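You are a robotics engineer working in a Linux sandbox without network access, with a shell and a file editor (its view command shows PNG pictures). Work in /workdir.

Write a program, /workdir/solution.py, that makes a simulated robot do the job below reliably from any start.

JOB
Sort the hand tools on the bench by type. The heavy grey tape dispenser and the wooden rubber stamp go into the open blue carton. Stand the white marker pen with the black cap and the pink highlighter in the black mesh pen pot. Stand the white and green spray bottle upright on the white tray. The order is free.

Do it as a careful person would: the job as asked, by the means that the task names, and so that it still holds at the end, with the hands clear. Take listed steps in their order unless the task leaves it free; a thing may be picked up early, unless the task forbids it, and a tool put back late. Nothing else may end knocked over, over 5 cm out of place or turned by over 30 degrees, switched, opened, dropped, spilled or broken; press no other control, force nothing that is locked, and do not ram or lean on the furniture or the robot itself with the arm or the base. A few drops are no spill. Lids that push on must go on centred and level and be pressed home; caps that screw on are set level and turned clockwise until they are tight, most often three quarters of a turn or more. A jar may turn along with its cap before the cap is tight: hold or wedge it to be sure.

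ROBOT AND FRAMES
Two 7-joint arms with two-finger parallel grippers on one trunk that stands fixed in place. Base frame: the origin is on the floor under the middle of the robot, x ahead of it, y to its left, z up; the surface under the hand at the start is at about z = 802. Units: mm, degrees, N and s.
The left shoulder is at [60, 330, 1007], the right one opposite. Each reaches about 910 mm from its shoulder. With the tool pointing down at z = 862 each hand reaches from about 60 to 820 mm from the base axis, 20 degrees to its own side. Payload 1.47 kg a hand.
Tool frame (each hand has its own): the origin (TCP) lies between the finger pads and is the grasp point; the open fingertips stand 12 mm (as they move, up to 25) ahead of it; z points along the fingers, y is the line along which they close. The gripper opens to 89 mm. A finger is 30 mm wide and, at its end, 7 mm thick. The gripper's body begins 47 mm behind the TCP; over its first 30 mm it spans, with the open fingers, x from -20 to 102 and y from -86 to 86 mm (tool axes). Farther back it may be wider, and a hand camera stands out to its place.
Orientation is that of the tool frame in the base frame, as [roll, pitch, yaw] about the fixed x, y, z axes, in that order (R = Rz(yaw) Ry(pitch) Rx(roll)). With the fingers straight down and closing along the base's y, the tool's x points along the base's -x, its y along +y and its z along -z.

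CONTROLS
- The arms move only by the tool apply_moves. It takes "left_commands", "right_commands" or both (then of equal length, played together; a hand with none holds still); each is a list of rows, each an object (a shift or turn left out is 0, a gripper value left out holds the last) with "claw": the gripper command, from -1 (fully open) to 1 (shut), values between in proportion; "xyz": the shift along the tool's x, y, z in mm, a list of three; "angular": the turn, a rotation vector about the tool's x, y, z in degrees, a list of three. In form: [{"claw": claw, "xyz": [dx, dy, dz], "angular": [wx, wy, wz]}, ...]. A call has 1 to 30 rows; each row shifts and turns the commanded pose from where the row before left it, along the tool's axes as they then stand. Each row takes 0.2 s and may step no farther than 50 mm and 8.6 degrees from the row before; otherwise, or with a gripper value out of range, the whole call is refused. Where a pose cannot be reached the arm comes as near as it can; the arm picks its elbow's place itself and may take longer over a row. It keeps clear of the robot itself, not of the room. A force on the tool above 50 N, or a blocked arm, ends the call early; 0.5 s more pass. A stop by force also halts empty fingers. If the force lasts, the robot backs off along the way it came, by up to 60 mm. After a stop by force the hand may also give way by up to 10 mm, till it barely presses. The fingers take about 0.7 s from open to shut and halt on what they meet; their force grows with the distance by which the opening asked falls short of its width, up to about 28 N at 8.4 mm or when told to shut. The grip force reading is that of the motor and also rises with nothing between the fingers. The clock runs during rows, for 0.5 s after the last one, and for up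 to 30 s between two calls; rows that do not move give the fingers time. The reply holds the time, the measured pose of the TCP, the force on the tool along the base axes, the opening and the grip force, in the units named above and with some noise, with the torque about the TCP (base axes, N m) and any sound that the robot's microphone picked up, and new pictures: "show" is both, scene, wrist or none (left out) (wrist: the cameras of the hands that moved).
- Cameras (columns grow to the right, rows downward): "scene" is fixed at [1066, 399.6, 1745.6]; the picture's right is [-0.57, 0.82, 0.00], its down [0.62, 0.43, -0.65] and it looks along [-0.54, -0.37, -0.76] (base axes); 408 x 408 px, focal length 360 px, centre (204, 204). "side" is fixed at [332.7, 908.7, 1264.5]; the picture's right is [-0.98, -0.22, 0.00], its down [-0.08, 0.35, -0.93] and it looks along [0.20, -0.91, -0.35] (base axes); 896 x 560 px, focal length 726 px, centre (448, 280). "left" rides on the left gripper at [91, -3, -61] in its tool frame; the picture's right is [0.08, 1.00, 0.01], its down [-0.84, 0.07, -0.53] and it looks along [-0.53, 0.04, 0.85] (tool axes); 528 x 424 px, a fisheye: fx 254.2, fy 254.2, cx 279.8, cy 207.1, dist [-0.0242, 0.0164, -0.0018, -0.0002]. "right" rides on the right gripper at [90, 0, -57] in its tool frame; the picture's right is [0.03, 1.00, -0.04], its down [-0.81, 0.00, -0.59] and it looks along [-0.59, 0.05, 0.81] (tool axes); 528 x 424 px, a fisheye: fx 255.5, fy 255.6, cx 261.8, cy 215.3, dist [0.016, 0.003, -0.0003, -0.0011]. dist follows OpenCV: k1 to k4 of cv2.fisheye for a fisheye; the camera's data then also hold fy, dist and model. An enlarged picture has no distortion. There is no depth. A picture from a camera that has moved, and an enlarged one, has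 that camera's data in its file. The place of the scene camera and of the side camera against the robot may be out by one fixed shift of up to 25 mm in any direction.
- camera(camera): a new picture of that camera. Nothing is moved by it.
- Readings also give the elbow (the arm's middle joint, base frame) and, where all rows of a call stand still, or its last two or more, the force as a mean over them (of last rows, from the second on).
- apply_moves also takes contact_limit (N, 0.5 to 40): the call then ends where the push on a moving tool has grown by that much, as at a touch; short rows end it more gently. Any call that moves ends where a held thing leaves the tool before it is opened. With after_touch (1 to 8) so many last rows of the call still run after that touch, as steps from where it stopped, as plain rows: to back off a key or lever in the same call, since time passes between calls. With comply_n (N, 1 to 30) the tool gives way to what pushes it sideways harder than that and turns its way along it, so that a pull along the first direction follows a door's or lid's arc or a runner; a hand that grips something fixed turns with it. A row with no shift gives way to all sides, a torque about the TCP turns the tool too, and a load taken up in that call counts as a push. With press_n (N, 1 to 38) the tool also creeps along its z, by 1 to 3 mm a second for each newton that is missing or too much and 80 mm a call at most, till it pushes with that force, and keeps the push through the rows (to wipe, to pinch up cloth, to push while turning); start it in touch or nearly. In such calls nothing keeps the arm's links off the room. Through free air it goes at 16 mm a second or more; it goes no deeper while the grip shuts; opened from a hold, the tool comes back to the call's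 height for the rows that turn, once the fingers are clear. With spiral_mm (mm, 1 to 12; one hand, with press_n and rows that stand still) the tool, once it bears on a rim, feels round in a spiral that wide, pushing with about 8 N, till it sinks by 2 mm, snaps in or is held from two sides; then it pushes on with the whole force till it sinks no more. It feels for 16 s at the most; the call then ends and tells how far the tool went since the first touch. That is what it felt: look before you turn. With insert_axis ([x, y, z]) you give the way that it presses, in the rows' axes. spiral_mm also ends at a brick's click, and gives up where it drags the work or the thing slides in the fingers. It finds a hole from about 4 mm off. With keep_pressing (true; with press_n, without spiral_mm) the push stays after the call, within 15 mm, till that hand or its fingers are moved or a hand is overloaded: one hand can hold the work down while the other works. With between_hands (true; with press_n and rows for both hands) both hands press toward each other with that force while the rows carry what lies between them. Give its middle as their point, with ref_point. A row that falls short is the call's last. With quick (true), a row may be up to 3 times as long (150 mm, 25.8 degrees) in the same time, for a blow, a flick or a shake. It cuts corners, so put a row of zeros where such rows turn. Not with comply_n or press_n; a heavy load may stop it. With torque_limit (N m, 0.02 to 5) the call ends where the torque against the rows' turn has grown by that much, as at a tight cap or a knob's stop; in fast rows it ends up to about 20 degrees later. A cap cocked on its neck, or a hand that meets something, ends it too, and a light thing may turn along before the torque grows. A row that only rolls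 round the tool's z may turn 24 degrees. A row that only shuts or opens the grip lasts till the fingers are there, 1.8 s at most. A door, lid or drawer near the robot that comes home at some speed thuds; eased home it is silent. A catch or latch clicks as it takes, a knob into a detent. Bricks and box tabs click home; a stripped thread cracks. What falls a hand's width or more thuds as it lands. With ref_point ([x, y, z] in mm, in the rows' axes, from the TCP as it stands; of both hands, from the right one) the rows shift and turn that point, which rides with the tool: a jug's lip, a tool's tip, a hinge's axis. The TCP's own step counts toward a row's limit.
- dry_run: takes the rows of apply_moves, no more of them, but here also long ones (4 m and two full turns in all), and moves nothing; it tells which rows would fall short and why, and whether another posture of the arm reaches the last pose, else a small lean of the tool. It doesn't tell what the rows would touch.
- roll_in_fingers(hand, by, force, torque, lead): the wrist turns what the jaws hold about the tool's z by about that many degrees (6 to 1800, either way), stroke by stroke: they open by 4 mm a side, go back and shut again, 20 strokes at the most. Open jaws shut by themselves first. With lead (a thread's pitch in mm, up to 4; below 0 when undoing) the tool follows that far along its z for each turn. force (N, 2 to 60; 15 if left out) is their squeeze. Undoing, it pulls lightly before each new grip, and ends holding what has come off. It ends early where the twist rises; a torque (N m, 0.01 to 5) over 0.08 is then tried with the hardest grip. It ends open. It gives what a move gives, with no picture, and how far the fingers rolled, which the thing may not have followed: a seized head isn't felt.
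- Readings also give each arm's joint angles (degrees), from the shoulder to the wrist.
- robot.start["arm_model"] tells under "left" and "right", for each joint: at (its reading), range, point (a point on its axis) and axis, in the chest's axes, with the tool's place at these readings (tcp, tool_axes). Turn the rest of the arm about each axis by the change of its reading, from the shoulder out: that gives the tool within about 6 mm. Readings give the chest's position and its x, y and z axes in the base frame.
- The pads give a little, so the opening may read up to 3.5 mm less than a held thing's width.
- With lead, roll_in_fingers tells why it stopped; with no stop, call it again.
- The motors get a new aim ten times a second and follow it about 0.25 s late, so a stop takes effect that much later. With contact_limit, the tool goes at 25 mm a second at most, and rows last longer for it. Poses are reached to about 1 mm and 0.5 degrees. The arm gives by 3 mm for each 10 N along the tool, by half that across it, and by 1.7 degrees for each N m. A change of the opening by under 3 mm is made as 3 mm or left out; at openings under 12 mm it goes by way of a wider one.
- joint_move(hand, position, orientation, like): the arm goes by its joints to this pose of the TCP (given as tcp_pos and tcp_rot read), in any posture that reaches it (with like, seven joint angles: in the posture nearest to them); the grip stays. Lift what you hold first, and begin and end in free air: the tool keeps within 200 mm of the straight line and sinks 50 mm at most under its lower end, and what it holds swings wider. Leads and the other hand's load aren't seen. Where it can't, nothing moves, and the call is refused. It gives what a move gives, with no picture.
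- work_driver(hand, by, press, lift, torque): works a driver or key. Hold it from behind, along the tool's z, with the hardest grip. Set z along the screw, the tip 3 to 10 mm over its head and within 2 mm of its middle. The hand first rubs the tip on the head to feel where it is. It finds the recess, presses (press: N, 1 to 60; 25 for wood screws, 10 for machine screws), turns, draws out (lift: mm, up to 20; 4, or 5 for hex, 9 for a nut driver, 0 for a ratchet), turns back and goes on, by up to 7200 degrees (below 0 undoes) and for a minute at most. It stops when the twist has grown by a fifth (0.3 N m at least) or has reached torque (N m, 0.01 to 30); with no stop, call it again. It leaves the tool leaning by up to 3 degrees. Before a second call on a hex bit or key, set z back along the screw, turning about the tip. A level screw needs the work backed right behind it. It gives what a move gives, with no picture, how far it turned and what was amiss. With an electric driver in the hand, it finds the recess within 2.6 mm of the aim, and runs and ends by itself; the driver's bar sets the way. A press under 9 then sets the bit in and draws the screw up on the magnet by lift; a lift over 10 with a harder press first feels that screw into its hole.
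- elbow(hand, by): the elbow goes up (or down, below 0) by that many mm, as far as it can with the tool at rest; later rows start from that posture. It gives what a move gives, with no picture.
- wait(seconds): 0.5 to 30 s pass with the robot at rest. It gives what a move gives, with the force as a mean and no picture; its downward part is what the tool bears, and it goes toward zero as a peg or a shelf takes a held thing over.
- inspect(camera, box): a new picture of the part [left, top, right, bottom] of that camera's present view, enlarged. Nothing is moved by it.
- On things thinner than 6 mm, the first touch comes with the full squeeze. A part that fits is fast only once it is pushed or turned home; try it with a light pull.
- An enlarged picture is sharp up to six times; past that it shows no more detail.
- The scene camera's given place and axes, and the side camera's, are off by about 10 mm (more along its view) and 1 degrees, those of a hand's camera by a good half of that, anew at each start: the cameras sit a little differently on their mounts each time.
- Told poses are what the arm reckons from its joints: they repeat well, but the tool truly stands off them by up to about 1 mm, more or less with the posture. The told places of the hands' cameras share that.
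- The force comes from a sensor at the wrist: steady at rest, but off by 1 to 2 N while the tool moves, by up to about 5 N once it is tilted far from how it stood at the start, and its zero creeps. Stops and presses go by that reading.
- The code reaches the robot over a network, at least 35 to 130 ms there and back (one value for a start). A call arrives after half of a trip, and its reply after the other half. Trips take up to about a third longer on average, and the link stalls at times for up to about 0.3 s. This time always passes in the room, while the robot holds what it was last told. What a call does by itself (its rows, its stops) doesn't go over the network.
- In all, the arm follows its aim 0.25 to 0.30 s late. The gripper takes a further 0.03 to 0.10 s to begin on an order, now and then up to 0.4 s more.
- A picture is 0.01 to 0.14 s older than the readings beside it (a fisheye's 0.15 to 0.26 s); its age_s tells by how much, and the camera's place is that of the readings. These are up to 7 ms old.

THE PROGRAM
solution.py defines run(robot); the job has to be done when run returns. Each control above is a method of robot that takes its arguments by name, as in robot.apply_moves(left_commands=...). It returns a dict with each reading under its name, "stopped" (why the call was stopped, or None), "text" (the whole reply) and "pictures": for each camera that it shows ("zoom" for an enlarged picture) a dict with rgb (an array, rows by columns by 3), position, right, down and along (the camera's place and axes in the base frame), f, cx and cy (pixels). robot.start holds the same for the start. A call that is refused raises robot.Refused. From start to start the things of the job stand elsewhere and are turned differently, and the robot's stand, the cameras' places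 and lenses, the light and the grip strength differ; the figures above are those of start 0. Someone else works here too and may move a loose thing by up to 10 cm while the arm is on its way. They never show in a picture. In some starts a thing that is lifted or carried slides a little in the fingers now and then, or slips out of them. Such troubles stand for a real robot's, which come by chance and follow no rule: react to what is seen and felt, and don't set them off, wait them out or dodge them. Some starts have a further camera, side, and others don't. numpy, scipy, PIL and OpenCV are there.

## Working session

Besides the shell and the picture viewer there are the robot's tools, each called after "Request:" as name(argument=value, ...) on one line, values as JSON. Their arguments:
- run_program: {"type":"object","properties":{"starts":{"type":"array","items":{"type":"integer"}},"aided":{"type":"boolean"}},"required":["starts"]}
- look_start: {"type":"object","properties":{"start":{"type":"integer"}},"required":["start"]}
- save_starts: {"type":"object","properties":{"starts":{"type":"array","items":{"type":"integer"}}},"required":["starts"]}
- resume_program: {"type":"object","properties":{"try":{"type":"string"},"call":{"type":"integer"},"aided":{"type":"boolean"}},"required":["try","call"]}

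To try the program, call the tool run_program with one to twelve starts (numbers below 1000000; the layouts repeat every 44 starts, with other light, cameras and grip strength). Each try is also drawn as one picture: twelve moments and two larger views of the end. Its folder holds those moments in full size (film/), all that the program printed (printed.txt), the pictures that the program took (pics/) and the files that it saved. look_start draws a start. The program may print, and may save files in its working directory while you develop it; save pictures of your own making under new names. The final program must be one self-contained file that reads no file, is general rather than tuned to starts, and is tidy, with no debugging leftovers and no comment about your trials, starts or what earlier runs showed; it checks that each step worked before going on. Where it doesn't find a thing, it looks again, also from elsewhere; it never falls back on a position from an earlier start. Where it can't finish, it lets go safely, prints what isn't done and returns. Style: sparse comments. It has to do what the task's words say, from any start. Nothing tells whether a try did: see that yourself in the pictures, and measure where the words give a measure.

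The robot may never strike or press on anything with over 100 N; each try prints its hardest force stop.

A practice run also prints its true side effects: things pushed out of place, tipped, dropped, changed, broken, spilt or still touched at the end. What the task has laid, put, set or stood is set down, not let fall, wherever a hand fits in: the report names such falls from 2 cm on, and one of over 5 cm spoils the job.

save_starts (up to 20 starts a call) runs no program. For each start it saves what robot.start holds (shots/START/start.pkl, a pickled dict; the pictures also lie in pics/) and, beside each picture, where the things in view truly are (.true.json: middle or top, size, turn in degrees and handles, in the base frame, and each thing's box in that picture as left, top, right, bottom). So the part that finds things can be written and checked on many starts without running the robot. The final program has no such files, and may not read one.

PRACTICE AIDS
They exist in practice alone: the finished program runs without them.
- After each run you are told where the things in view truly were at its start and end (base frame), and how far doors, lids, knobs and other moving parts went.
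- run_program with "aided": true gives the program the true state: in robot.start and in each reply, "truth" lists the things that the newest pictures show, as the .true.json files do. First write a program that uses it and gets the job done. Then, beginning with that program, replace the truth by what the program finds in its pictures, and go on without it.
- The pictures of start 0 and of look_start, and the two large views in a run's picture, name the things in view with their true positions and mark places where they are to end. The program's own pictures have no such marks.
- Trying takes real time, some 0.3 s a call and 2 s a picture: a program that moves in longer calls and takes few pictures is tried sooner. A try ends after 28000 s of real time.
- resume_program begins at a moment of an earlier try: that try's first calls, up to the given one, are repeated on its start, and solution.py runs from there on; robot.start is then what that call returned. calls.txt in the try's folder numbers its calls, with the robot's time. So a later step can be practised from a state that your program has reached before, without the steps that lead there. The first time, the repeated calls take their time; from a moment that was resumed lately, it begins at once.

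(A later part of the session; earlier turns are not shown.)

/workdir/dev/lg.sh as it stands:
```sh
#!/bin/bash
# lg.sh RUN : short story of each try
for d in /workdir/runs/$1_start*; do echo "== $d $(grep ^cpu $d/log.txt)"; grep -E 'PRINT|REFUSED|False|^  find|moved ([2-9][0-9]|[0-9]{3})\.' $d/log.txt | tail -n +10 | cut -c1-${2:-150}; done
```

```bash
cd /workdir/dev && cat src/e_plan* src/d_arm*
```

```text
# ---------------------------------------------------------------- planning

LEG_SAMPLES = (6, 22, 3, 6)

# Rows of the lift above a route's lower end, the bend to the side, the added height at its end,
# and the share of the way by which that height is reached.
DETOURS = np.array([(lift, 0, 0, 1) for lift in (0, 20, 60, 120, 160, 220, 320)]
                   + [(5, bend, 0, 0.7) for bend in (-240, -160, -80, 80, 160, 240)]
                   + [(0, 0, 0, climb) for climb in (0.75, 0.55, 0.35)]
                   + [(0, 0, 40, 0.7), (20, 0, 120, 0.8), (20, -120, 50, 0.7), (20, 120, 50, 0.7)])


@dataclass
class Route:
    """Four legs of tool poses: up, across, down to the entry, and in to the goal."""
    cost: float
    legs: list
    joints: np.ndarray
    choice: int

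    @property
    def entry(self):
        return self.legs[2][-1]

    @property
    def goal(self):
        return self.legs[3][-1]


@dataclass
class Pick:
    cost: float
    arm: Arm
    grip: Grip
    opening: float
    route: Route
    thing: Thing
    places: Callable
    hoist: np.ndarray


def clearance(balls, things):
    """The least gap, up to 40 mm, between each set of balls and the things."""
    sets = balls.reshape(-1, *balls.shape[-2:])
    centres, radii = sets[..., :3], sets[..., 3]
    middle = centres.mean(1)
    extent = (norm(centres - middle[:, None], axis=2) + radii).max(1)
    gap = np.full(len(sets), 40.0)
    for thing in things:
        back = inv(thing.pose)
        for block in thing.blocks:
            near = (block.distance(carry(back, middle)) < extent + gap) & (gap > -8)
            distance = block.distance(carry(back, centres[near].reshape(-1, 3))).reshape(radii[near].shape)
            gap[near] = np.minimum(gap[near], (distance - radii[near]).min(1))
    return gap.reshape(balls.shape[:-2])


def tightness(gap, ample, least):
    return np.where(gap < least, np.inf, 2.5 * ramp(gap, ample, least) ** 2)


def line(a, b, count):
    return blend(a[:, None], b[:, None], np.arange(1, count + 1) / count)


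def sweep(a, b, long_way, bend, climb, count):
    """Like line, but bent aside, climbing early, and turning about the vertical by the short way or the long one."""
    change = b[:, :3, :3] @ a[:, :3, :3].swapaxes(1, 2)
    spin = np.degrees(np.arctan2(change[:, 1, 0] - change[:, 0, 1], change[:, 0, 0] + change[:, 1, 1]))
    spin -= 360 * np.sign(spin) * long_way
    share = np.arange(1, count + 1) / count
    frames = line(a, pose((turn(Z, -spin) @ b)[:, :3, :3], origin(b)), count)
    turned = turn(Z, spin[:, None] * share) @ frames
    aside = np.outer(bend, np.sin(np.pi * share))[..., None] * unit(np.cross(origin(b) - origin(a), Z))[:, None]
    early = (ramp(share, 0, climb[:, None]) - share)[..., None] * (origin(b - a) * Z)[:, None]
    return pose(turned[..., :3, :3], origin(frames) + aside + early), abs(spin)


def raised(frames, height):
    return shift(z=(height - frames[..., 2, 3]).clip(0)) @ frames


def varied(frames, costs, count):
    """Indices of cheap poses that differ from each other."""
    costs, chosen = costs.copy(), []
    while len(chosen) < count and np.isfinite(costs).any():
        chosen.append(costs.argmin())
        change = frames - frames[chosen[-1]]
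        costs += 1.5 * ramp(norm(origin(change), axis=1) / 80 + norm(change[:, :3, :3], axis=(1, 2)), 1, 0)
        costs[chosen[-1]] = np.inf
    return np.array(chosen, int)


class Planner:
    """Chooses grasps, places and the ways between them, among the things as last seen."""

    def __init__(self, arms, scene):
        self.arms, self.scene = arms, scene
        self.random, self.variety = np.random.default_rng(0), 0

    def whim(self, options):
        """Small random costs, so that a step that failed is tried in another way."""
        return self.variety * self.random.random(len(options))

    def headroom(self, tools):
        """The height of the hand's body over the bench."""
        corners = np.vstack([block.corners for block in hand_blocks(FULL_OPENING)[:4]])
        return (tools[..., 2, :3] @ corners.T).min(-1) + tools[..., 2, 3] - self.scene.level

    def pose_costs(self, arm, goals, entries):
        return (arm.awkwardness(goals) + arm.awkwardness(entries)) / 2 + tightness(self.headroom(goals), 35, 10)

    def routes(self, arm, tool, joints, goals, entries, costs, balls, held=None):
        """Feasible routes from a pose to some of the goals, cheapest first."""
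        things = self.scene.known(held)
        order, totals = np.argsort(costs)[:np.isfinite(costs).sum()], np.full(len(costs), np.inf)
        for first in range(0, len(order), 300):
            some = order[first:first + 300]
            if (totals < costs[some[0]] - 0.3).sum() > 20:
                break
            some = some[clearance(carry_balls(goals[some], balls), things) > 1]
            if len(some):
                gap = clearance(carry_balls(line(entries[some], goals[some], 4), balls), things).min(1)
                totals[some] = costs[some] + tightness(gap, 14, 1)
        chosen = varied(goals, totals, 12)
        if not len(chosen):
            return
        choice, variant, long_way = grid(chosen, range(len(DETOURS)), (0, 1))
        lift, bend, crest, climb = DETOURS[variant].T
        start, entry = np.broadcast_to(tool, (len(choice), 4, 4)), entries[choice]
        height = np.minimum(tool[2, 3], entry[:, 2, 3]) + lift
        up, over = raised(start, height), shift(z=crest) @ raised(entry, height)
        across, spin = sweep(up, over, long_way, bend, climb, LEG_SAMPLES[1])
        legs = [line(start, up, LEG_SAMPLES[0]), across, line(over, entry, LEG_SAMPLES[2]),
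                line(entry, goals[choice], LEG_SAMPLES[3])]
        paths = np.concatenate(legs, 1)
        track, strain = arm.follow(joints, paths)
        care = 8 if held is self.scene.bottle else 3 if held else 1
        effort = (care * (lift + 1.5 * crest + 30 * (1 - climb)) + spin + 2 * abs(bend)) / 500
        queue = [(cost, False, i) for i, cost in enumerate(totals[choice] + strain + effort) if np.isfinite(cost)]
        heapq.heapify(queue)
        served = set()
        while queue:
            cost, checked, i = heapq.heappop(queue)
            if choice[i] in served or np.isinf(cost):
                continue
            if checked:
                served.add(choice[i])
                yield Route(cost, [leg[i] for leg in legs], track[i, -1], choice[i])
            else:
                heapq.heappush(queue, (cost + self.risk(arm, tool, paths[i], track[i], balls, held), True, i))

    def risk(self, arm, tool, path, track, balls, held):
        """The cost of passing close to things or the bench; loads go low and stay over the bench."""
        things, flight = self.scene.known(held), slice(LEG_SAMPLES[0], sum(LEG_SAMPLES[:2]) + 1)
        hand = carry_balls(np.concatenate([[tool], path[:-LEG_SAMPLES[3]]]), balls)
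        gap = clearance(hand, things)
        height = (hand[flight, :, 2] - hand[flight, :, 3]).min() - self.scene.level - 10
        margin = min(1, norm(hand[flight, :, :3] - hand[flight.start, :, :3], axis=2).max() / 150)
        free = min(gap[flight].min(), height)
        if gap.min() < min(1, gap[0] - 2) or free < 8 * margin:
            return np.inf
        cost = self.arm_risk(arm, path, track, balls, things)
        if held:
            free = min(gap[flight].min(), height + 15)
            inland = 0.5 * (hand[:, :, 2].min(1) - self.scene.level) + 50
            cost += 4 * (~self.scene.on_bench(hand[:, -1, :3], inland)).mean()
        return cost + tightness(free, 2 + 30 * margin, 8 * margin)

    def arm_risk(self, arm, path, track, balls, things):
        """The cost of coming close to the other arm, and of the links' coming close to anything."""
        links = arm.link_balls(track)
        other = self.arms[arm.other].balls()
        own = np.concatenate([links, carry_balls(path, balls[::4])], 1)[::2].reshape(-1, 4)
        between = (cdist(own[:, :3], other[:, :3]) - own[:, 3:] - other[:, 3]).min()
        return (tightness(between, 60, 10) + tightness(clearance(links, things).min(), 30, 3)
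                + tightness((links[:, :8, 2] - links[:, :8, 3]).min() - self.scene.level, 40, 15))

    def free_route(self, arm, goals, costs=0):
        """A route for the empty hand to one of the poses, or None."""
        costs, balls = costs + np.zeros(len(goals)), hand_balls(arm.opening)
        return next(self.routes(arm, arm.tool, arm.joints, goals, goals, costs, balls), None)

    def vantage(self, arm, target):
        """A route to where the hand's camera looks steeply down on a point, or None."""
        azimuth, tilt, distance = grid(range(-90, 91, 30), range(10, 80, 15), (300, 400))
        goals = tool_pose(target, azimuth, tilt) @ shift(z=-distance)
        return self.free_route(arm, goals, tilt / 40 + arm.awkwardness(goals) + self.whim(goals))

    def way_out(self, arm):
        """The end of the clearest short way out from among the things."""
        ways = unit(Z - np.outer((0, 0.3, 0.6, 1), Z + arm.tool[:3, 2]))
        ends = pose(position=80 * ways) @ arm.tool
        paths = line(np.broadcast_to(arm.tool, ends.shape), ends, 10)
        track, strain = arm.follow(arm.joints, paths)
        balls = np.concatenate([carry_balls(paths, hand_balls(arm.opening)), arm.link_balls(track)], 2)
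        gap = clearance(balls, self.scene.known())
        return ends[(gap.min(1) + gap.mean(1) / 10 - strain.clip(None, 6)).argmax()]

    def hoists(self, arm, route, thing, width):
        """Ways to lift a thing as motions in the base frame, each with its cost and last joint angles."""
        if thing is not self.scene.bottle or thing.pose[2, 2] > 0.9:
            return [(0, shift(z=[25]), route.joints)]
        # A fallen bottle is raised with its base on the bench, as the pads can't bear its weight sideways.
        axis, share, things = thing.pose[:3, 2], np.linspace(0, 1, 16), self.scene.known(thing)
        raising = turn(unit(np.cross(axis, Z)), share * np.degrees(np.arccos(axis[2]))) @ thing.pose
        balls = np.vstack([hand_balls(width), carry_balls(inv(route.goal) @ thing.pose, thing.balls())])
        ways = []
        for spin, drag in zip(*grid(range(-135, 136, 45), (25, 110, 200))):
            bases = origin(thing.pose) + np.outer(share * drag, axis)
            frames = pose((turn(Z, spin * share ** 2) @ raising)[:, :3, :3], bases)
            frames = thing.resting(frames, thing.foot() + share * (self.scene.ground(bases) + 3 - thing.foot()))
            motions = np.concatenate([frames, shift(z=[22]) @ frames[-1]]) @ inv(thing.pose)
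            path = motions @ route.goal
            (track,), (strain,) = arm.follow(route.joints, path[None])
            if np.isfinite(strain) and self.scene.on_bench(bases[-1:], 20)[0]:
                gap = clearance(carry_balls(path, balls), things)
                cost = strain + abs(spin) / 200 + self.arm_risk(arm, path, track, balls, things)
                ways.append((cost + tightness(gap.min(), 20, min(1, gap[0] - 4)), motions[1:], track[-1]))
        return sorted((way for way in ways if np.isfinite(way[0])), key=lambda way: way[0])[:3]

    def grasps(self, thing, frame, grip):
        """Tool poses for a grip on a thing in a pose, and their costs."""
        axis, point = frame[:3, :3] @ grip.axis, carry(frame, np.array([grip.point]))[0]
        upright = abs(axis[2]) > 0.7
        if grip.round and upright:
            azimuths = np.arange(0, 360, 15)
        else:
            azimuths = heading(axis) + np.array([0, 180]) + (0 if grip.round else 90)
        azimuth, tilt = grid(azimuths, np.arange(-grip.tilt, grip.tilt + 1, 10))
        tools = tool_pose(point, azimuth, tilt) @ shift(z=grip.depth - fingertip(grip.width))
        tips = carry(tools, lattice((-15, 15), 0, fingertip(grip.width)))
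        short = (thing.foot(frame) + 1 - tips[..., 2].min(1)).clip(0)
        tools[:, :3, 3] += short[:, None] * (Z + unit(tools[:, :3, 2].round(3) * [1, 1, 0]))
        return tools, grip.cost + 0.3 * (tilt / grip.tilt) ** 2 + (np.inf if upright and not grip.round else 0)

    def home_places(self, thing):
        """Poses of a thing in its holder, their costs and the height to come in from."""
        scene, holder = self.scene, self.scene.homes[thing]
        if holder is scene.pot:
            spots = np.vstack([[(0, 0, 0)], oval(12, 12, 0, 6), oval(22, 22, 0, 12)])
            stances, stance_costs = turn(Y, [90, -90, 78, -78, 102, -102]), np.array([0.1, 0.1, 0, 0, 0, 0])
        else:
            spots = lattice(np.arange(-105, 106, 15), np.arange(-105, 106, 15), 0)
            stances = np.array(thing.rests if holder is scene.carton else thing.rests[:1])
            stance_costs = 3 * (1 - stances[:, 2, 2])
        spot, yaw, stance = grid(range(len(spots)), np.arange(0, 360, 15), range(len(stances)))
        frames = holder.pose @ pose(position=spots[spot]) @ turn(Z, yaw) @ stances[stance]
        frames = thing.resting(frames, scene.level + FLOOR)
        gap = clearance(carry_balls(frames, thing.balls()), scene.known(thing))
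        keep = (gap > 1) & holder.holds(thing.centre(frames), 10)
        costs = stance_costs[stance] + holder.centring * (norm(spots[spot], axis=1) / 100) ** 2
        costs += 0.4 * tightness(gap, 25, 1)
        return frames[keep], costs[keep], holder.entry

    def bench_places(self, thing):
        """Like home_places, but on the bare bench, where the thing is well placed for a new grasp."""
        frames = (pose(position=self.scene.bare)[:, None] @ turn(Z, np.arange(0, 360, 30))).reshape(-1, 4, 4)
        frames = thing.resting(frames, self.scene.level)
        tools, costs = self.grasps(thing, np.eye(4), thing.grips[0])
        home, goals, easiest = self.home_places(thing), frames[:, None] @ tools, np.full(len(frames), 8.0)
        for arm in self.arms.values():
            total = costs + self.onward(arm, tools, home) + self.pose_costs(arm, goals, goals @ shift(z=-80))
            easiest = np.minimum(easiest, total.min(1))
        gap = clearance(carry_balls(frames, thing.balls() + [0, 0, 0, 45]), self.scene.known(thing))
        return frames, easiest + tightness(gap, 40, -5), 35

    def onward(self, arm, holds, places):
        """For tool poses in a thing's frame, the least that putting it down could cost."""
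        frames, costs, height = places
        return np.array([(costs + self.pose_costs(arm, frames @ hold, shift(z=height) @ frames @ hold)).min(initial=np.inf)
                         for hold in holds])

    def put_routes(self, arm, tool, joints, thing, hold, width, places):
        frames, costs, height = places
        goals = frames @ inv(hold)
        entries = shift(z=height) @ goals
        costs = costs + self.pose_costs(arm, goals, entries) + self.whim(goals)
        balls = np.vstack([hand_balls(release_opening(width)), carry_balls(hold, thing.balls())])
        return self.routes(arm, tool, joints, goals, entries, costs, balls, thing)

    def picks(self, arm, thing, grip, slack, places):
        """Ways to a grip, ordered by their cost plus the least that putting down could cost."""
        tools, costs = self.grasps(thing, thing.pose, grip)
        entries = tools @ shift(z=-80)
        costs = costs + self.pose_costs(arm, tools, entries) + self.whim(tools) + ramp(slack, 28, 12)
        costs[clearance(carry_balls(tools, hand_balls(grip.width + 12)), [thing]) < 0] = np.inf
        onward, usable = np.zeros(len(tools)), np.isfinite(costs)
        onward[usable] = self.onward(arm, inv(thing.pose) @ tools[usable], places)
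        opening = min(grip.width + slack, FULL_OPENING)
        for route in self.routes(arm, arm.tool, arm.joints, tools, entries, costs + onward, hand_balls(opening)):
            yield route.cost, route.cost - onward[route.choice], arm, grip, opening, route

    def best_pick(self, arms, thing, places):
        """The cheapest pick from which one of the places can be reached, or None."""
        best, least, targets = None, np.inf, places(thing)
        for slack in (28, 12):
            options = [self.picks(arm, thing, grip, slack, targets) for arm in arms for grip in thing.grips]
            options = heapq.merge(*options, key=lambda option: option[0])
            for number, (bound, cost, arm, grip, opening, route) in enumerate(options):
                if bound > least - 0.15 * number:
                    break
                for strain, hoist, joints in self.hoists(arm, route, thing, grip.width):
                    tool, hold = hoist[-1] @ route.goal, inv(route.goal) @ thing.pose
                    put = next(self.put_routes(arm, tool, joints, thing, hold, grip.width, targets), None)
                    if put and cost + strain + put.cost < least:
                        least = cost + strain + put.cost
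                        best = Pick(least, arm, grip, opening, route, thing, places, hoist)
            if least < 5:
                break
        return best


# ---------------------------------------------------------------- the arms

FULL_OPENING = 89
WRIST_BACK, WRIST_ASIDE, ARM_SPAN = 247, 76, 640


class Setback(Exception):
    """A step did not work out."""


def fingertip(opening):
    """How far the fingertips stand ahead of the TCP."""
    return np.sqrt(55 ** 2 - (opening / 2 - 9) ** 2) - 30


def release_opening(width):
    return min(width + 16, FULL_OPENING)


def hand_blocks(opening):
    tip, half = fingertip(opening), opening / 2
    blocks = [Block((-27, 27), (-52, 52), (-100, -47)), Block((-38, 38), (-50, 50), (-190, -95)),
              Block((-60, -30), (-19, 19), (-126, -82)), Block((74, 116), (-19, 19), (-102, -60)),
              Block((35, 80), (-8, 8), (-125, -92))]
    for side in (-1, 1):
        blocks += [Block((-15, 15), (side * half, side * (half + 7)), (tip - 14, tip)),
                   Block((-16, 16), (side * half, side * (half + 13)), (tip - 41, tip - 8)),
                   Block((-15, 15), (side * (half + 2), side * (half + 22)), (tip - 60, tip - 40)),
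                   Block((-15, 15), (side * half, side * (half + 36)), (tip - 72, tip - 52)),
                   Block((-12, 12), (side * (half + 20), side * (55 + 0.38 * opening)), (tip - 95, tip - 64))]
    return blocks


def hand_balls(opening):
    return np.vstack([block.balls(19) for block in hand_blocks(opening)])


def carry_balls(frames, balls):
    centres = carry(frames, balls[:, :3])
    return np.concatenate([centres, np.broadcast_to(balls[:, 3:], centres.shape[:-1] + (1,))], -1)


class Arm:
    """One arm's readings and kinematics."""

    def __init__(self, start, name):
        model = start["arm_model"][name]
        chest = pose(np.array(start["chest axes"]).T, start["chest position"])
        self.name = name
        self.side, self.other = (1, "right") if name == "left" else (-1, "left")
        self.zero, self.limits = np.array(model["at"]), np.array(model["range"]).T
        self.points = carry(chest, np.array(model["point"]))
        self.axes = unit(np.array(model["axis"])) @ chest[:3, :3].T
        self.skews = np.array([np.cross(np.eye(3), axis) for axis in self.axes])
        self.flange = chest @ pose(Rotation.from_matrix(np.array(model["tool_axes"]).T).as_matrix(), model["tcp"])
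        self.shoulder = self.points[0]
        self.read(start)
        self.lens = start["pictures"][name]
        self.camera = inv(self.tool) @ camera_pose(self.lens)
        self.correction, self.grey = np.eye(4), None
        self.held = self.hold = None
        self.load = 0

    def read(self, reply):
        rotation = Rotation.from_euler("xyz", reply[self.name + "_tcp_rot"], degrees=True).as_matrix()
        self.tool = pose(rotation, reply[self.name + "_tcp_pos"])
        self.joints = np.array(reply[self.name + "_joint angles"])
        self.opening = reply[self.name + "_grip_width"]
        self.force = np.array(reply[self.name + "_force"])

    def forward(self, joints):
        """Tool poses, joint points and joint axes for rows of joint angles."""
        angles = np.radians(joints - self.zero)[..., None, None]
        rotation, offset, points, axes = np.tile(np.eye(3), (len(joints), 1, 1)), 0, [], []
        for i, skew in enumerate(self.skews):
            points.append(rotation @ self.points[i] + offset)
            axes.append(rotation @ self.axes[i])
            rotation = rotation @ (np.eye(3) + np.sin(angles[:, i]) * skew + (1 - np.cos(angles[:, i])) * (skew @ skew))
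            offset = points[-1] - rotation @ self.points[i]
        return pose(rotation, offset) @ self.flange, np.stack(points, 1), np.stack(axes, 1)

    def follow(self, joints, paths):
        """Joint angles along paths of tool poses, and each path's strain (inf if it can't be followed)."""
        joints, track, strain = np.broadcast_to(joints, (len(paths), 7)), [], np.zeros(len(paths))
        for goal in paths.swapaxes(0, 1):
            before = joints
            for _ in range(3):
                tool, points, axes = self.forward(joints)
                twist = np.cross(tool[:, :3, :3], goal[:, :3, :3], axis=1).sum(2) / 2
                error = np.c_[origin(goal) - origin(tool), 300 * twist]
                slopes = np.concatenate([np.cross(axes, origin(tool)[:, None] - points), 300 * axes], 2)
                pull = np.linalg.solve(slopes.swapaxes(1, 2) @ slopes + 50 * np.eye(6), error[..., None])
                joints = (joints + np.degrees(slopes @ pull)[..., 0].clip(-25, 25)).clip(*self.limits)
            spare = np.minimum(joints - self.limits[0], self.limits[1] - joints).min(1)
            span = norm(points[:, 4] - self.shoulder, axis=1)
            jump = abs(joints - before).max(1)
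            cost = 2 * ramp(spare, 20, 0) + ramp(span, ARM_SPAN - 30, ARM_SPAN) + 2 * ramp(jump, 18, 40)
            lost = (norm(error, axis=1) > 4) | (spare < 2) | (span > ARM_SPAN + 3) | (jump > 40)
            strain = np.maximum(strain, np.where(lost, np.inf, cost))
            track.append(joints)
        return np.stack(track, 1), strain

    def awkwardness(self, tools):
        """A quick cost of tool poses: inf out of reach, more the farther the hand is twisted."""
        forward = tools[..., :3, 2]
        reach = origin(tools) - WRIST_BACK * forward - self.shoulder
        along = (reach * forward).sum(-1)
        span = np.hypot(along, norm(reach - along[..., None] * forward, axis=-1) - WRIST_ASIDE)
        twist = (1 - (unit(np.cross(reach, Z)) * tools[..., :3, 1]).sum(-1)) / 2
        return np.where((span > ARM_SPAN) | (span < 190), np.inf, twist ** 2 + ramp(span, ARM_SPAN - 40, ARM_SPAN))

    def link_balls(self, joints):
        _, points, axes = self.forward(joints.reshape(-1, 7))
        shoulder, elbow, wrist, knuckle = (points[:, i] for i in (0, 3, 4, 6))
        forearm = axes[:, 4] * ((elbow - wrist) * axes[:, 4]).sum(1, keepdims=True)
        balls = [(knuckle + k * axes[:, 6], 46) for k in (-30, 30)]
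        balls += [(wrist + k * axes[:, 5], 52) for k in (-40, 40)]
        balls += [(wrist + k * forearm, 62) for k in (0.2, 0.4, 0.6, 0.8)]
        balls += [(shoulder + k * (elbow - shoulder), 85) for k in (0, 0.35, 0.7, 1)]
        balls += [(shoulder - k * Z, 70) for k in (100, 200)]
        balls = np.stack([np.c_[centre, np.full(len(centre), radius)] for centre, radius in balls], 1)
        return balls.reshape(joints.shape[:-1] + balls.shape[1:])

    def balls(self):
        return np.vstack([self.link_balls(self.joints), carry_balls(self.tool, hand_balls(self.opening)[::4])])

    def outlines(self, camera):
        """Corners of the hand's pieces, a little enlarged, for masking pictures."""
        blocks = [block for block in hand_blocks(self.opening) if camera or block.centre[0] < 30]
        return [carry(self.tool, block.corners + 2 * np.sign(block.corners - block.centre)) for block in blocks]

    def window(self, target, radius):
        """The box of the camera's fisheye picture that shows a ball, or else the bench at large."""
        size, focal = np.array(self.lens["rgb"].shape[1::-1]), self.lens["f"]
        aside, half = (0, -20), 175
        if target is not None:
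            sight = carry(inv(self.tool @ self.camera), target[None])[0]
            half = int(np.clip(focal * radius / norm(sight), 45, 165))
            aside = (focal * np.arctan2(norm(sight[:2]), sight[2]) * unit(sight[:2])).clip(half - 195, 195 - half)
        middle = (np.array([self.lens["cx"], self.lens["cy"]]) + aside).clip(half, size - half).astype(int)
        return np.r_[middle - half, middle + half].tolist()

    def perch(self, target=None):
        """A pose high and to the side, with the camera turned toward the target."""
        position = np.array([330, 420 * self.side, 1320])
        sight = (np.array([650, 200 * self.side, BENCH_HEIGHT]) if target is None else target) - position
        lean = np.degrees(np.arctan2(norm(sight[:2]), -sight[2]))
        return tool_pose(position, np.clip(heading(sight + 150 * X), -50, 50), np.clip(lean + 22, 35, 65))

    def rows(self, frames, stride, swing=8):
        """Rows for apply_moves that lead through the poses, easing in and out."""
        frames = np.concatenate([[self.tool], frames])
        distance, angle = apart(frames[:-1], frames[1:])
        effort = np.r_[0, np.cumsum(np.maximum(distance / stride, angle / swing) + 1e-6)]
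        counts = np.arange(1, np.ceil(effort[-1]) + 3)
        pace = np.minimum(counts, counts[::-1]).clip(1, 3)
        marks = np.interp(pace.cumsum() / pace.sum() * effort[-1], effort, range(len(frames)))
        index = marks.astype(int).clip(0, len(frames) - 2)
        frames = np.concatenate([[self.tool], blend(frames[index], frames[index + 1], marks - index)])
        steps = inv(frames[:-1]) @ frames[1:]
        return [{"xyz": origin(step).tolist(), "angular": rotation_vector(step).tolist()} for step in steps]
```

```bash
cd /workdir/dev && ./lg.sh 017 170; cat tail.py
```

```text
== /workdir/runs/017_start136 cpu 57.20 mem 307 gap 13.44 wall 32.21
  TRACK highlighter True [0.85] moved 22.52 err [-1.5  1.8  3.2] yaw -2 ttilt 67
PRINT VERDICT good
== /workdir/runs/017_start137 cpu 41.53 mem 305 gap 12.38 wall 46.61
  TRACK highlighter True [0.0, 0.0, 0.94] moved 94.05 err [ 0.5 -0.9  0.7] yaw 0 ttilt 0
PRINT VERDICT good
== /workdir/runs/017_start138 cpu 53.58 mem 304 gap 13.65 wall 50.31
  TRACK highlighter True [0.81] moved 22.98 err [-4.5 -1.7  2.4] yaw 2 ttilt 68
PRINT VERDICT good
== /workdir/runs/017_start140 cpu 43.73 mem 304 gap 12.84 wall 34.18
PRINT VERDICT good
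== /workdir/runs/017_start141 cpu 52.54 mem 307 gap 12.38 wall 28.14
  TRACK highlighter True [0.42, 0.86] moved 25.80 err [-1.3 -0.6  2.5] yaw 0 ttilt 67
PRINT Setback: the marker pen slipped out of the fingers
PRINT VERDICT good
== /workdir/runs/017_start142 cpu 101.15 mem 585 gap 12.10 wall 46.09
  TRACK tape dispenser True [0.06, 0.85] moved 67.70 err [ 1.2 -0.2  1.3] yaw 0 ttilt 0
  hold [0.69] moved 20.19 rot [ 0.7  2.1 -0.7] err [-0.5  3.1  1.3] yaw 1 ttilt 0
PRINT Setback: the spray bottle slipped out of the fingers
    track spray bottle False [0.01, 0.0, 0.0, 0.0, 0.0, 0.0, 0.0, 0.0, 0.0, 0.0] moved 0.00 err [218.7  55.1 107.7] yaw -64 ttilt 91
    track rubber stamp False [0.01, 0.0, 0.0, 0.0] moved 0.00 err [-580.6  137.9  823.9] yaw 56 ttilt 89
    track marker pen False [0.08, 0.14, 0.18, 0.19] moved 0.00 err [ 494.1 -258.3  758.3] yaw 39 ttilt 54
  TRACK spray bottle False [0.01, 0.0, 0.0, 0.0, 0.0, 0.0, 0.0, 0.0, 0.0, 0.0] moved 0.00 err [218.7  55.1 107.7] yaw -64 ttilt 91
  find spray bottle False [0.06, 0.24, 0.23, 0.17, 0.27, 0.24, 0.32, 0.23, 0.28, 0.35] err [218.7  55.1 107.7] yaw -64 ttilt 91
  TRACK spray bottle False [0.01, 0.06, 0.0, 0.0, 0.0, 0.0, 0.0, 0.0, 0.0, 0.0, 0.06] moved 0.00 err [218.7  55.1 107.7] yaw -64 ttilt 91
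  find spray bottle True [0.08, 0.27, 0.25, 0.19, 0.3, 0.25, 0.34, 0.2, 0.28, 0.35] err [ 455.3 -533.2   16.8] yaw 55 ttilt 91
  TRACK rubber stamp False [0.01, 0.0, 0.0, 0.0] moved 0.00 err [-580.6  137.9  823.9] yaw 56 ttilt 89
  find rubber stamp False [0.0, 0.0, 0.01, 0.0, 0.0, 0.0, 0.0] err [-580.6  137.9  823.9] yaw 56 ttilt 89
  TRACK rubber stamp False [0.01, 0.0, 0.0, 0.0] moved 0.00 err [-580.6  137.9  823.9] yaw 56 ttilt 89
  find rubber stamp False [0.0, 0.02, 0.0, 0.0, 0.0, 0.0, 0.15] err [-580.6  137.9  823.9] yaw 56 ttilt 89
  TRACK rubber stamp False [0.02, 0.0, 0.0, 0.0] moved 0.00 err [-580.6  137.9  823.9] yaw 56 ttilt 89
  find rubber stamp False [0.0, 0.0, 0.0, 0.0, 0.0, 0.0] err [-580.6  137.9  823.9] yaw 56 ttilt 89
  TRACK rubber stamp False [0.01, 0.0, 0.0, 0.0] moved 0.00 err [-580.6  137.9  823.9] yaw 56 ttilt 89
  find rubber stamp True [0.3, 0.36, 0.37, 0.0, 0.0, 0.0, 0.42] err [ 221.5 -326.7  809.4] yaw -82 ttilt 89
  TRACK marker pen False [0.07, 0.2, 0.14, 0.19] moved 0.00 err [ 494.1 -258.3  758.3] yaw 39 ttilt 54
  find marker pen False [0.2, 0.22, 0.22] err [ 494.1 -258.3  758.3] yaw 39 ttilt 54
  TRACK marker pen False [0.07, 0.21, 0.15, 0.25] moved 0.00 err [ 494.1 -258.3  758.3] yaw 39 ttilt 54
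  find marker pen False [0.21, 0.22, 0.23] err [ 494.1 -258.3  758.3] yaw 39 ttilt 54
  TRACK marker pen False [0.08, 0.24, 0.21, 0.25] moved 0.00 err [ 494.1 -258.3  758.3] yaw 39 ttilt 54
  find marker pen False [0.24, 0.21, 0.25] err [ 494.1 -258.3  758.3] yaw 39 ttilt 54
  TRACK marker pen False [0.07, 0.2, 0.12, 0.19] moved 0.00 err [ 494.1 -258.3  758.3] yaw 39 ttilt 54
  find marker pen False [0.2, 0.21, 0.22] err [ 494.1 -258.3  758.3] yaw 39 ttilt 54
  TRACK marker pen False [0.06, 0.19, 0.12, 0.19] moved 0.00 err [ 494.1 -258.3  758.3] yaw 39 ttilt 54
  find marker pen False [0.19, 0.19, 0.19] err [ 494.1 -258.3  758.3] yaw 39 ttilt 54
PRINT The marker pen was not found.
  TRACK marker pen False [0.07, 0.21, 0.13, 0.19] moved 0.00 err [ 494.1 -258.3  758.3] yaw 39 ttilt 54
  find marker pen False [0.21, 0.18, 0.19] err [ 494.1 -258.3  758.3] yaw 39 ttilt 54
  TRACK marker pen False [0.07, 0.23, 0.17, 0.24] moved 0.00 err [ 494.1 -258.3  758.3] yaw 39 ttilt 54
  find marker pen False [0.23, 0.24, 0.24] err [ 494.1 -258.3  758.3] yaw 39 ttilt 54
  TRACK marker pen False [0.07, 0.25, 0.18, 0.24] moved 0.00 err [ 494.1 -258.3  758.3] yaw 39 ttilt 54
  find marker pen False [0.25, 0.18, 0.24] err [ 494.1 -258.3  758.3] yaw 39 ttilt 54
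  TRACK marker pen False [0.06, 0.2, 0.1, 0.17] moved 0.00 err [ 494.1 -258.3  758.3] yaw 39 ttilt 54
  find marker pen False [0.2, 0.2, 0.2] err [ 494.1 -258.3  758.3] yaw 39 ttilt 54
  TRACK marker pen False [0.06, 0.18, 0.11, 0.18] moved 0.00 err [ 494.1 -258.3  758.3] yaw 39 ttilt 54
  find marker pen False [0.18, 0.18, 0.19] err [ 494.1 -258.3  758.3] yaw 39 ttilt 54
PRINT The marker pen was not found.
  TRACK marker pen False [0.08, 0.19, 0.18, 0.18] moved 0.00 err [ 494.1 -258.3  758.3] yaw 39 ttilt 54
  find marker pen False [0.19, 0.22, 0.22] err [ 494.1 -258.3  758.3] yaw 39 ttilt 54
  TRACK marker pen False [0.07, 0.18, 0.16, 0.21] moved 0.00 err [ 494.1 -258.3  758.3] yaw 39 ttilt 54
  find marker pen False [0.18, 0.23, 0.22] err [ 494.1 -258.3  758.3] yaw 39 ttilt 54
  TRACK marker pen False [0.09, 0.24, 0.2, 0.21] moved 0.00 err [ 494.1 -258.3  758.3] yaw 39 ttilt 54
  find marker pen False [0.24, 0.2, 0.21] err [ 494.1 -258.3  758.3] yaw 39 ttilt 54
  TRACK marker pen False [0.07, 0.19, 0.11, 0.18] moved 0.00 err [ 494.1 -258.3  758.3] yaw 39 ttilt 54
  find marker pen False [0.19, 0.2, 0.2] err [ 494.1 -258.3  758.3] yaw 39 ttilt 54
  TRACK marker pen False [0.06, 0.13, 0.11, 0.13] moved 0.00 err [ 494.1 -258.3  758.3] yaw 39 ttilt 54
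  find marker pen False [0.13, 0.19, 0.18] err [ 494.1 -258.3  758.3] yaw 39 ttilt 54
PRINT The marker pen was not found.
PRINT Setback: the highlighter slipped out of the fingers
    track highlighter True [0.36, 0.0, 0.66] moved 39.97 err [-2.4 -0.2  0.7] yaw 0 ttilt 0
    track marker pen False [0.08, 0.19, 0.19, 0.25] moved 0.00 err [ 494.1 -258.3  758.3] yaw 39 ttilt 54
    track marker pen False [0.04, 0.14, 0.13, 0.17] moved 0.00 err [ 494.1 -258.3  758.3] yaw 39 ttilt 54
  TRACK highlighter True [0.48, 0.79] moved 28.96 err [-1.7  0.4 -0.3] yaw 0 ttilt 65
    track marker pen False [0.06, 0.23, 0.19, 0.24] moved 0.00 err [ 494.1 -258.3  758.3] yaw 39 ttilt 54
PRINT Setback: no way to take what is left
    track marker pen False [0.07, 0.29, 0.18, 0.28] moved 0.00 err [ 494.1 -258.3  758.3] yaw 39 ttilt 54
PRINT Setback: no way to take what is left
    track marker pen False [0.08, 0.22, 0.2, 0.24] moved 0.00 err [ 494.1 -258.3  758.3] yaw 39 ttilt 54
PRINT Setback: no way to take what is left
    track marker pen False [0.07, 0.28, 0.18, 0.27] moved 0.00 err [ 494.1 -258.3  758.3] yaw 39 ttilt 54
PRINT Setback: no way to take what is left
    track marker pen False [0.08, 0.23, 0.2, 0.24] moved 0.00 err [ 494.1 -258.3  758.3] yaw 39 ttilt 54
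PRINT Setback: no way to take what is left
    track marker pen False [0.08, 0.23, 0.18, 0.22] moved 0.00 err [ 494.1 -258.3  758.3] yaw 39 ttilt 54
PRINT Setback: no way to take what is left
    track marker pen False [0.07, 0.27, 0.2, 0.25] moved 0.00 err [ 494.1 -258.3  758.3] yaw 39 ttilt 54
PRINT Setback: no way to take what is left
    track marker pen False [0.09, 0.22, 0.2, 0.22] moved 0.00 err [ 494.1 -258.3  758.3] yaw 39 ttilt 54
PRINT Not done: the spray bottle was not seen in its place (tray).
PRINT Not done: the rubber stamp was not seen in its place (carton).
PRINT Not done: the marker pen was not seen in its place (pen pot).
PRINT VERDICT ['rubber stamp [ 483.9 -532.8 -839. ] z -784.0', 'spray bottle [-428.7   44.    25. ] z 28.0', 'marker pen [ 596.2   11.2 -797. ] z -748.0']
== /workdir/runs/017_start143 cpu 117.22 mem 306 gap 13.73 wall 48.91
PRINT Setback: the highlighter slipped out of the fingers
PRINT Setback: the highlighter slipped out of the fingers
    track highlighter True [0.08, 0.72] moved 122.27 err [-0.8 -2.2 -1.3] yaw -2 ttilt 84
PRINT Trying again: the pen pot is not to be seen
PRINT Trying again: the pen pot is not to be seen
PRINT Trying again: the pen pot is not to be seen
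PRINT Setback: the marker pen slipped out of the fingers
  TRACK marker pen True [0.26, 0.23, 0.86] moved 224.06 err [ 0.2 -0.3 -0.7] yaw -0 ttilt 162
PRINT Setback: the tape dispenser slipped out of the fingers
    track tape dispenser True [0.01, 0.85] moved 53.57 err [ 0.5 -0.1 -0.1] yaw 0 ttilt 0
  TRACK tape dispenser True [0.01, 0.9] moved 85.77 err [ 1.1  0.2 -0.2] yaw -1 ttilt 0
PRINT Setback: the marker pen slipped out of the fingers
PRINT Setback: the marker pen slipped out of the fingers
PRINT VERDICT good
== /workdir/runs/017_start144 cpu 46.75 mem 306 gap 12.06 wall 45.40
  TRACK highlighter True [0.81] moved 21.26 err [-3.6  1.5  4.1] yaw -3 ttilt 69
  TRACK marker pen True [0.0, 0.0, 0.7] moved 67.93 err [-0.7  0.2  1.3] yaw -0 ttilt 0
REFUSED joint_move it found no way there; nothing moved
PRINT Setback: it found no way there; nothing moved
REFUSED joint_move it found no way there; nothing moved
PRINT Setback: it found no way there; nothing moved
PRINT VERDICT good
== /workdir/runs/017_start145 cpu 38.43 mem 306 gap 12.55 wall 32.39
    track highlighter True [0.46, 0.78] moved 25.01 err [-0.7  1.2  3. ] yaw -0 ttilt 66
PRINT VERDICT good
== /workdir/runs/017_start147 cpu 45.81 mem 306 gap 12.90 wall 48.72
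  hold [0.53, 0.76] moved 35.51 rot [ 0.4 19.3  0.1] err [ 3.9 -2.3 -7.7] yaw 0 ttilt 1
  TRACK highlighter True [0.39, 0.84] moved 27.85 err [  11.2    9.4 -124.3] yaw 2 ttilt 78
PRINT VERDICT good
== /workdir/runs/017_start148 cpu 69.57 mem 306 gap 16.51 wall 48.22
  TRACK highlighter True [0.37, 0.83] moved 29.68 err [ 0.2 -0.3  0.5] yaw 0 ttilt 68
PRINT Setback: the marker pen slipped out of the fingers
PRINT VERDICT good
== /workdir/runs/017_start149 cpu 128.59 mem 306 gap 16.35 wall 40.94
PRINT Setback: the highlighter slipped out of the fingers
  TRACK highlighter True [0.37, 0.75] moved 26.25 err [ 0.4 -0.8 -0.3] yaw -0 ttilt 67
  hold [0.23, 0.86] moved 38.05 rot [-2.5 -1.4  3.3] err [1.8 0.7 0.9] yaw 1 ttilt 0
PRINT Trying again: no way to put the rubber stamp down
PRINT Setback: the rubber stamp slipped out of the fingers
    track rubber stamp True [0.08, 0.93] moved 27.83 err [-1.6 -0.7 -1.5] yaw 0 ttilt 0
PRINT VERDICT good


# ======== dev only
import pickle as _pk, time as _tm, traceback as _tb
np.set_printoptions(precision=1, suppress=True, linewidth=220)
_NM = {'carton': 'display carton', 'tray': 'weighing tray'}
_G = [0.]; _W = [0.]; _P = []; _L = []; _V = []; _T = {}; _J = []
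def _log(*a): _L.append(' '.join(f'{x:.2f}' if isinstance(x, float) else str(x) for x in a))
def _err(t, F=None):
    u = _T.get(_NM.get(t.name, t.name)); F = t.pose if F is None else F
    if F is None: return 'none'
    if not u: return f'at {t.centre(F)}'
    c = t.centre(F) - (u['centre'] if 'centre' in u else np.array(u['top']) + [0, 0, 8])
    return f"err {c} yaw {(heading(F[:3, 0]) - u['yaw'] + 90) % 180 - 90:.0f} ttilt {u.get('tilt')}"
def _wrap(cls, name, after=None, before=None):
    f = getattr(cls, name)
    def g(*a, **k):
        st = before(*a, **k) if before else None
        r = f(*a, **k)
        if after: after(r, st, *a, **k)
        return r
    setattr(cls, name, g)
def _tilt(F): return float(np.degrees(np.arccos(-F[2, 2].clip(-1, 1))) * np.sign(F[2, 0] + 1e-6))
_S = []
_bf = best_fit
def best_fit(*a, **k):
    r = _bf(*a, **k); _S.append(round(float(r[1]), 2)); return r
def _pre(s, t, *a, **k): _S.clear(); return t.pose
def _snap(job):
    for v in _V[-2:]: v['poses'] = {t.name: t.pose for t in job.scene.things}; v['level'] = job.scene.level
def _trk(r, st, s, t, views, least=0):
    _snap(_J[0])
    if (r is not None and (not r or t.moved(st) > 0)) or not least: _log("    track" if least else "  TRACK", t.name, r, list(_S), 'moved', float(t.moved(st)), _err(t))
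_wrap(Scene, 'find', lambda r, st, s, t, v: (_snap(_J[0]), _log('  find', t.name, r, list(_S), _err(t))), _pre)
_wrap(Scene, 'track', _trk, _pre)
_wrap(Job, 'check_hold', lambda r, st, s, arm, v: (_snap(s), _log('  hold', list(_S), 'moved', float(arm.held.moved(st)), 'rot', rotation_vector(inv(arm.tool) @ arm.held.pose @ inv(st) @ arm.tool), _err(arm.held))), lambda s, arm, v: _pre(s, arm.held))
def _lk(v, st, s, arm, *a, **k):
    _V.append(dict(jpg=cv2.imencode('.jpg', v.rgb, [1, 97])[1], f=v.focal, c=v.middle + .5, told=v.told, hand=v.hand, blocks=v.blocks, balls=v.balls, truth=dict(_T),
                   before={t.name: t.pose for t in s.scene.things}, arms={n: (a.tool, a.joints, a.opening, a.held and a.held.name, a.hold) for n, a in s.arms.items()})); _log('   view', len(_V) - 1, arm.name)
_wrap(Job, 'look', _lk)
_wrap(Planner, 'best_pick', lambda k, st, s, arms, t, *a, **kw: _log('PICK', t.name, *([k.arm.name, float(k.cost), 'grip', k.grip.point, 'tilt', _tilt(k.route.goal), 'open', k.opening] if k else [None]), 'cpu', _tm.process_time() - st), lambda *a, **k: _tm.process_time())
_wrap(Job, 'travel', lambda r, st, s, arm, ro: _log('  travelled', float(ro.cost), 'tilt', _tilt(ro.goal)))
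_wrap(Job, 'grasp', lambda r, st, s, pick, *a: _log('  GRASPED weight', pick.arm.load))
class _R:
    def __init__(s, r): s.r = r; s.start = r.start; s.Refused = r.Refused
    def __getattr__(s, n):
        def f(**k):
            if _P: _G.append(_tm.process_time() - _P[0]); _W.append(_tm.time() - _P[1])
            try: r = getattr(s.r, n)(**k)
            except s.r.Refused as e: _log('REFUSED', n, e); raise
            _P[:] = _tm.process_time(), _tm.time()
            _T.update({t['name']: t for t in r.get('truth') or []})
            if 'left_tcp_pos' in r:
                h = k.get('hand') or ('left' if 'left_commands' in k else 'right'); rows = k.get(h + '_commands', [])
                if rows != [{}] or r['stopped']:
                    _log('      >', h[0], r['clock'], n[:5], len(rows), k.get('contact_limit', ''), np.array(r[h + '_tcp_pos']), 'q', np.array(r[h + '_joint angles']).round().astype(int), 'F', np.array(r[h + '_force']), r[h + '_torque'], 'w', r[h + '_grip_width'], r[h + '_grip_force'], r['stopped'] or '', *[v for q, v in r.items() if 'sound' in q])
            return r
        return f
def _verdict(r):
    for c in ('scene', 'left', 'right'): r.camera(camera=c)
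    out = []
    for n, h, half in (('tape dispenser', 'display carton', (140, 100)), ('rubber stamp', 'display carton', (140, 100)), ('spray bottle', 'weighing tray', (100, 85)), ('marker pen', 'pen pot', (33, 33)), ('highlighter', 'pen pot', (33, 33))):
        a, b = _T[n], _T[h]; d = turn(Z, -b['yaw'])[:3, :3] @ (np.array(a['centre']) - b.get('centre', b.get('top'))); z = a['centre'][2] - _T['pen pot']['centre'][2] + 49
        if 'carton' in h: half = half[::-1]
        ok = (abs(d[:2]) < half).all() and (z < 60 if 'carton' in h else 130 < z < 143 if 'tray' in h else 50 < z < 85)
        if not ok: out.append(f'{n} {d} z {z}')
    _log('PRINT VERDICT', out or 'good')
_print = print
def print(*a): _log('PRINT', *a); _print(*a)
_run = run
_wrap(Job, '__init__', lambda r, st, s, *a: _J.append(s))
def run(robot):
    for x in (_L, _V, _T, _J): x.clear()
    t0 = _tm.process_time()
    try: _run(_R(robot))
    except Exception: print(_tb.format_exc()[-900:])
    if 'truth' in robot.start: _verdict(_R(robot))
    import resource, os; _log('cpu', _tm.process_time() - t0, 'mem', resource.getrusage(0).ru_maxrss // 1024, 'gap', max(_G), 'wall', max(_W))
    open('log.txt', 'w').write('\n'.join(_L))
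    _pk.dump((_V, {n: (a.correction, a.grey) for n, a in _J[0].arms.items()}, robot.start), open('d.pkl', 'wb'))
```

```bash
cd /workdir/runs/017_start142 && ls . film | head -40; grep -n -B45 'spray bottle slipped' log.txt | cut -c1-230 | head -90
```

```text
.:
calls.txt
d.pkl
film
film.png
log.txt
pics
printed.txt
solution.py

film:
00_0s.png
01_23s.png
02_68s.png
03_93s.png
04_122s.png
05_178s.png
06_227s.png
07_315s.png
08_389s.png
09_482s.png
10_664s.png
11_680s.png
89-  TRACK carton True [0.86] moved 1.94 err [ 0.9 -0.6  1.5] yaw 0 ttilt 0
90-      > l 109.60 apply 11 8.25 [704.3 277.2 851.8] q [  9  41  -5  77   3  62 -59] F [ 0.1  0.3 -5.8] [-0.04, 0.01, 0.01] w 58.00 22.60 
91-      > l 113.00 apply 30 9.00 [704.1 278.  843.5] q [  8  42  -5  78   4  61 -59] F [ 0.1  0.7 -4.2] [-0.19, 0.06, -0.02] w 58.00 22.80 stopped in row 14 (left hand): the force on the tool changed by as much as was asked; the 
92-      > r 114.40 wait 0  [ 329.7 -419.2 1319.6] q [ -8 -42 -31 112  44  94 -76] F [ 0.2 -0.4 -0.5] [0.08, -0.02, 0.05] w 88.90 0.20 
93-      > l 115.60 apply 3  [704.3 276.7 844.4] q [  8  42  -5  78   3  61 -59] F [ 0.3  0.  -6.2] [0.0, 0.04, 0.0] w 58.00 23.00 
94-      > l 116.80 apply 2  [704.6 277.1 845.2] q [  8  42  -5  78   3  61 -59] F [ 0.3  0.4 -0.1] [-0.06, 0.04, 0.0] w 73.60 0.10 
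95-      > l 120.70 apply 8 5 [703.9 277.2 925.5] q [  8  38  -5  71   3  71 -59] F [ 0.4  0.4 -0.4] [-0.06, 0.07, 0.0] w 73.60 0.10 
96-   view 22 left
97-   view 23 right
98-  TRACK tape dispenser True [0.93] moved 1.77 err [ 1.6 -0.3  1.4] yaw 0 ttilt 0
99-      > l 125.60 apply 15  [ 332.   422.2 1320.5] q [-12 -55 -20 121  29  74 -52] F [ 0.6  0.3 -1.7] [-0.11, -0.16, -0.06] w 73.60 0.00 
100-      > l 126.80 apply 3  [ 330.1  419.  1319.6] q [-12 -56 -19 122  29  74 -52] F [ 0.4  0.4 -1.5] [-0.1, -0.15, -0.06] w 73.60 0.00 
101-  travelled 0.07 tilt 58.75
102-      > l 128.10 apply 2  [ 330.   418.9 1319.5] q [-12 -56 -19 122  30  73 -52] F [ 0.4  0.5 -1.3] [-0.09, -0.12, -0.07] w 88.90 0.10 
103-   view 24 left
104-   view 25 right
105-PICK rubber stamp left 4.21 grip (0, 0, 60) tilt 50.00 open 59 cpu 6.61
106-PICK highlighter left 11.16 grip (53, 0, 0) tilt 30.00 open 44.40 cpu 2.03
107-PICK spray bottle right 1.05 grip (0, 0, 253) tilt 40.00 open 54 cpu 1.60
108-      > l 141.30 apply 5  [ 330.2  420.3 1319.8] q [  6 -51 -34 115  34  85 -67] F [ 0.5  0.4 -1.3] [-0.16, -0.09, -0.08] w 88.90 0.10 
109-  travelled 0.04 tilt 65.00
110-      > r 142.70 apply 2  [ 329.6 -419.3 1319.6] q [ -8 -42 -31 112  44  94 -76] F [ 0.2 -0.7 -0.4] [0.09, -0.01, 0.08] w 54.10 0.00 
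111-      > r 145.90 apply 12  [ 557.9 -137.1 1125.6] q [  16   12  -14   84   42   93 -102] F [-0.2  0.4  0. ] [-0.02, -0.02, -0.01] w 54.10 0.10 
112-      > r 147.20 apply 3  [ 556.5 -137.6 1126.8] q [  16   12  -14   84   42   93 -102] F [ 0.2 -0.1 -0.3] [0.05, 0.03, 0.02] w 54.10 0.10 
113-  travelled 0.51 tilt 40.00
114-   view 26 right
115-   view 27 left
116-  TRACK spray bottle True [0.84] moved 2.95 err [-1.6 -1.5  0.3] yaw -1 ttilt 0
117-      > r 149.60 apply 3  [ 555.2 -137.8 1125.5] q [  16   11  -14   86   42   91 -102] F [ 0.   0.  -0.2] [0.04, 0.0, -0.01] w 54.10 0.00 
118-      > r 153.30 apply 8 6 [ 543.7  -87.4 1071.6] q [  20    9  -11   97   43   80 -102] F [-0.1 -0.2 -0.3] [0.05, 0.0, 0.0] w 54.10 0.20 
119-   view 28 right
120-   view 29 left
121-  TRACK spray bottle True [0.79] moved 1.93 err [-2.7 -1.   0.3] yaw -2 ttilt 0
122-      > r 156.10 apply 5 6 [ 544.1  -87.3 1064.6] q [  21   10  -11   97   43   79 -102] F [ 0.   0.1 -0.3] [0.03, 0.02, 0.01] w 54.10 0.10 
123-      > r 157.10 apply 2  [ 544.1  -87.3 1064.7] q [  21   10  -11   97   43   79 -102] F [ 0.   0.1 -0.3] [0.03, 0.01, 0.0] w 54.10 0.10 
124-      > r 158.50 apply 2  [ 544.2  -87.4 1064.7] q [  21    9  -11   97   43   79 -102] F [ 0.6 -0.2  0. ] [0.02, -0.1, 0.04] w 23.90 22.90 
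125-      > r 160.50 apply 6 20 [ 543.8  -86.7 1086.5] q [  20    9  -11   94   42   82 -100] F [ 0.1  0.  -8.3] [0.0, 0.0, 0.01] w 23.90 22.90 
126-      > r 161.50 apply 2  [ 544.2  -87.4 1088.9] q [  20    9  -11   94   42   82 -100] F [ 0.2 -0.1 -8.3] [0.01, 0.02, 0.03] w 23.90 23.20 
127-  GRASPED weight 8.00
128-   view 30 right
129-   view 31 left
130-  hold [0.69] moved 20.19 rot [ 0.7  2.1 -0.7] err [-0.5  3.1  1.3] yaw 1 ttilt 0
131-      > r 165.10 apply 7  [ 544.   -87.9 1148.5] q [ 19  10 -11  84  41  89 -94] F [ 0.   0.  -8.1] [-0.02, -0.01, 0.01] w 23.90 23.00 
132-      > r 166.80 apply 20  [ 616.4 -116.2 1149.6] q [ 19  10 -13  85  41  74 -78] F [ 0.5 -0.1 -0.1] [0.03, 0.05, 0.05] w 0.00 18.50 stopped in row 7 (right hand): the held thing left the tool; the commanded pose is now the me
133-      > r 168.20 wait 0  [ 616.5 -116.  1149.6] q [ 19  10 -13  85  41  74 -78] F [ 0.3 -0.4 -0.4] [0.1, 0.03, 0.04] w 0.00 18.50 
134:PRINT Setback: the spray bottle slipped out of the fingers
```

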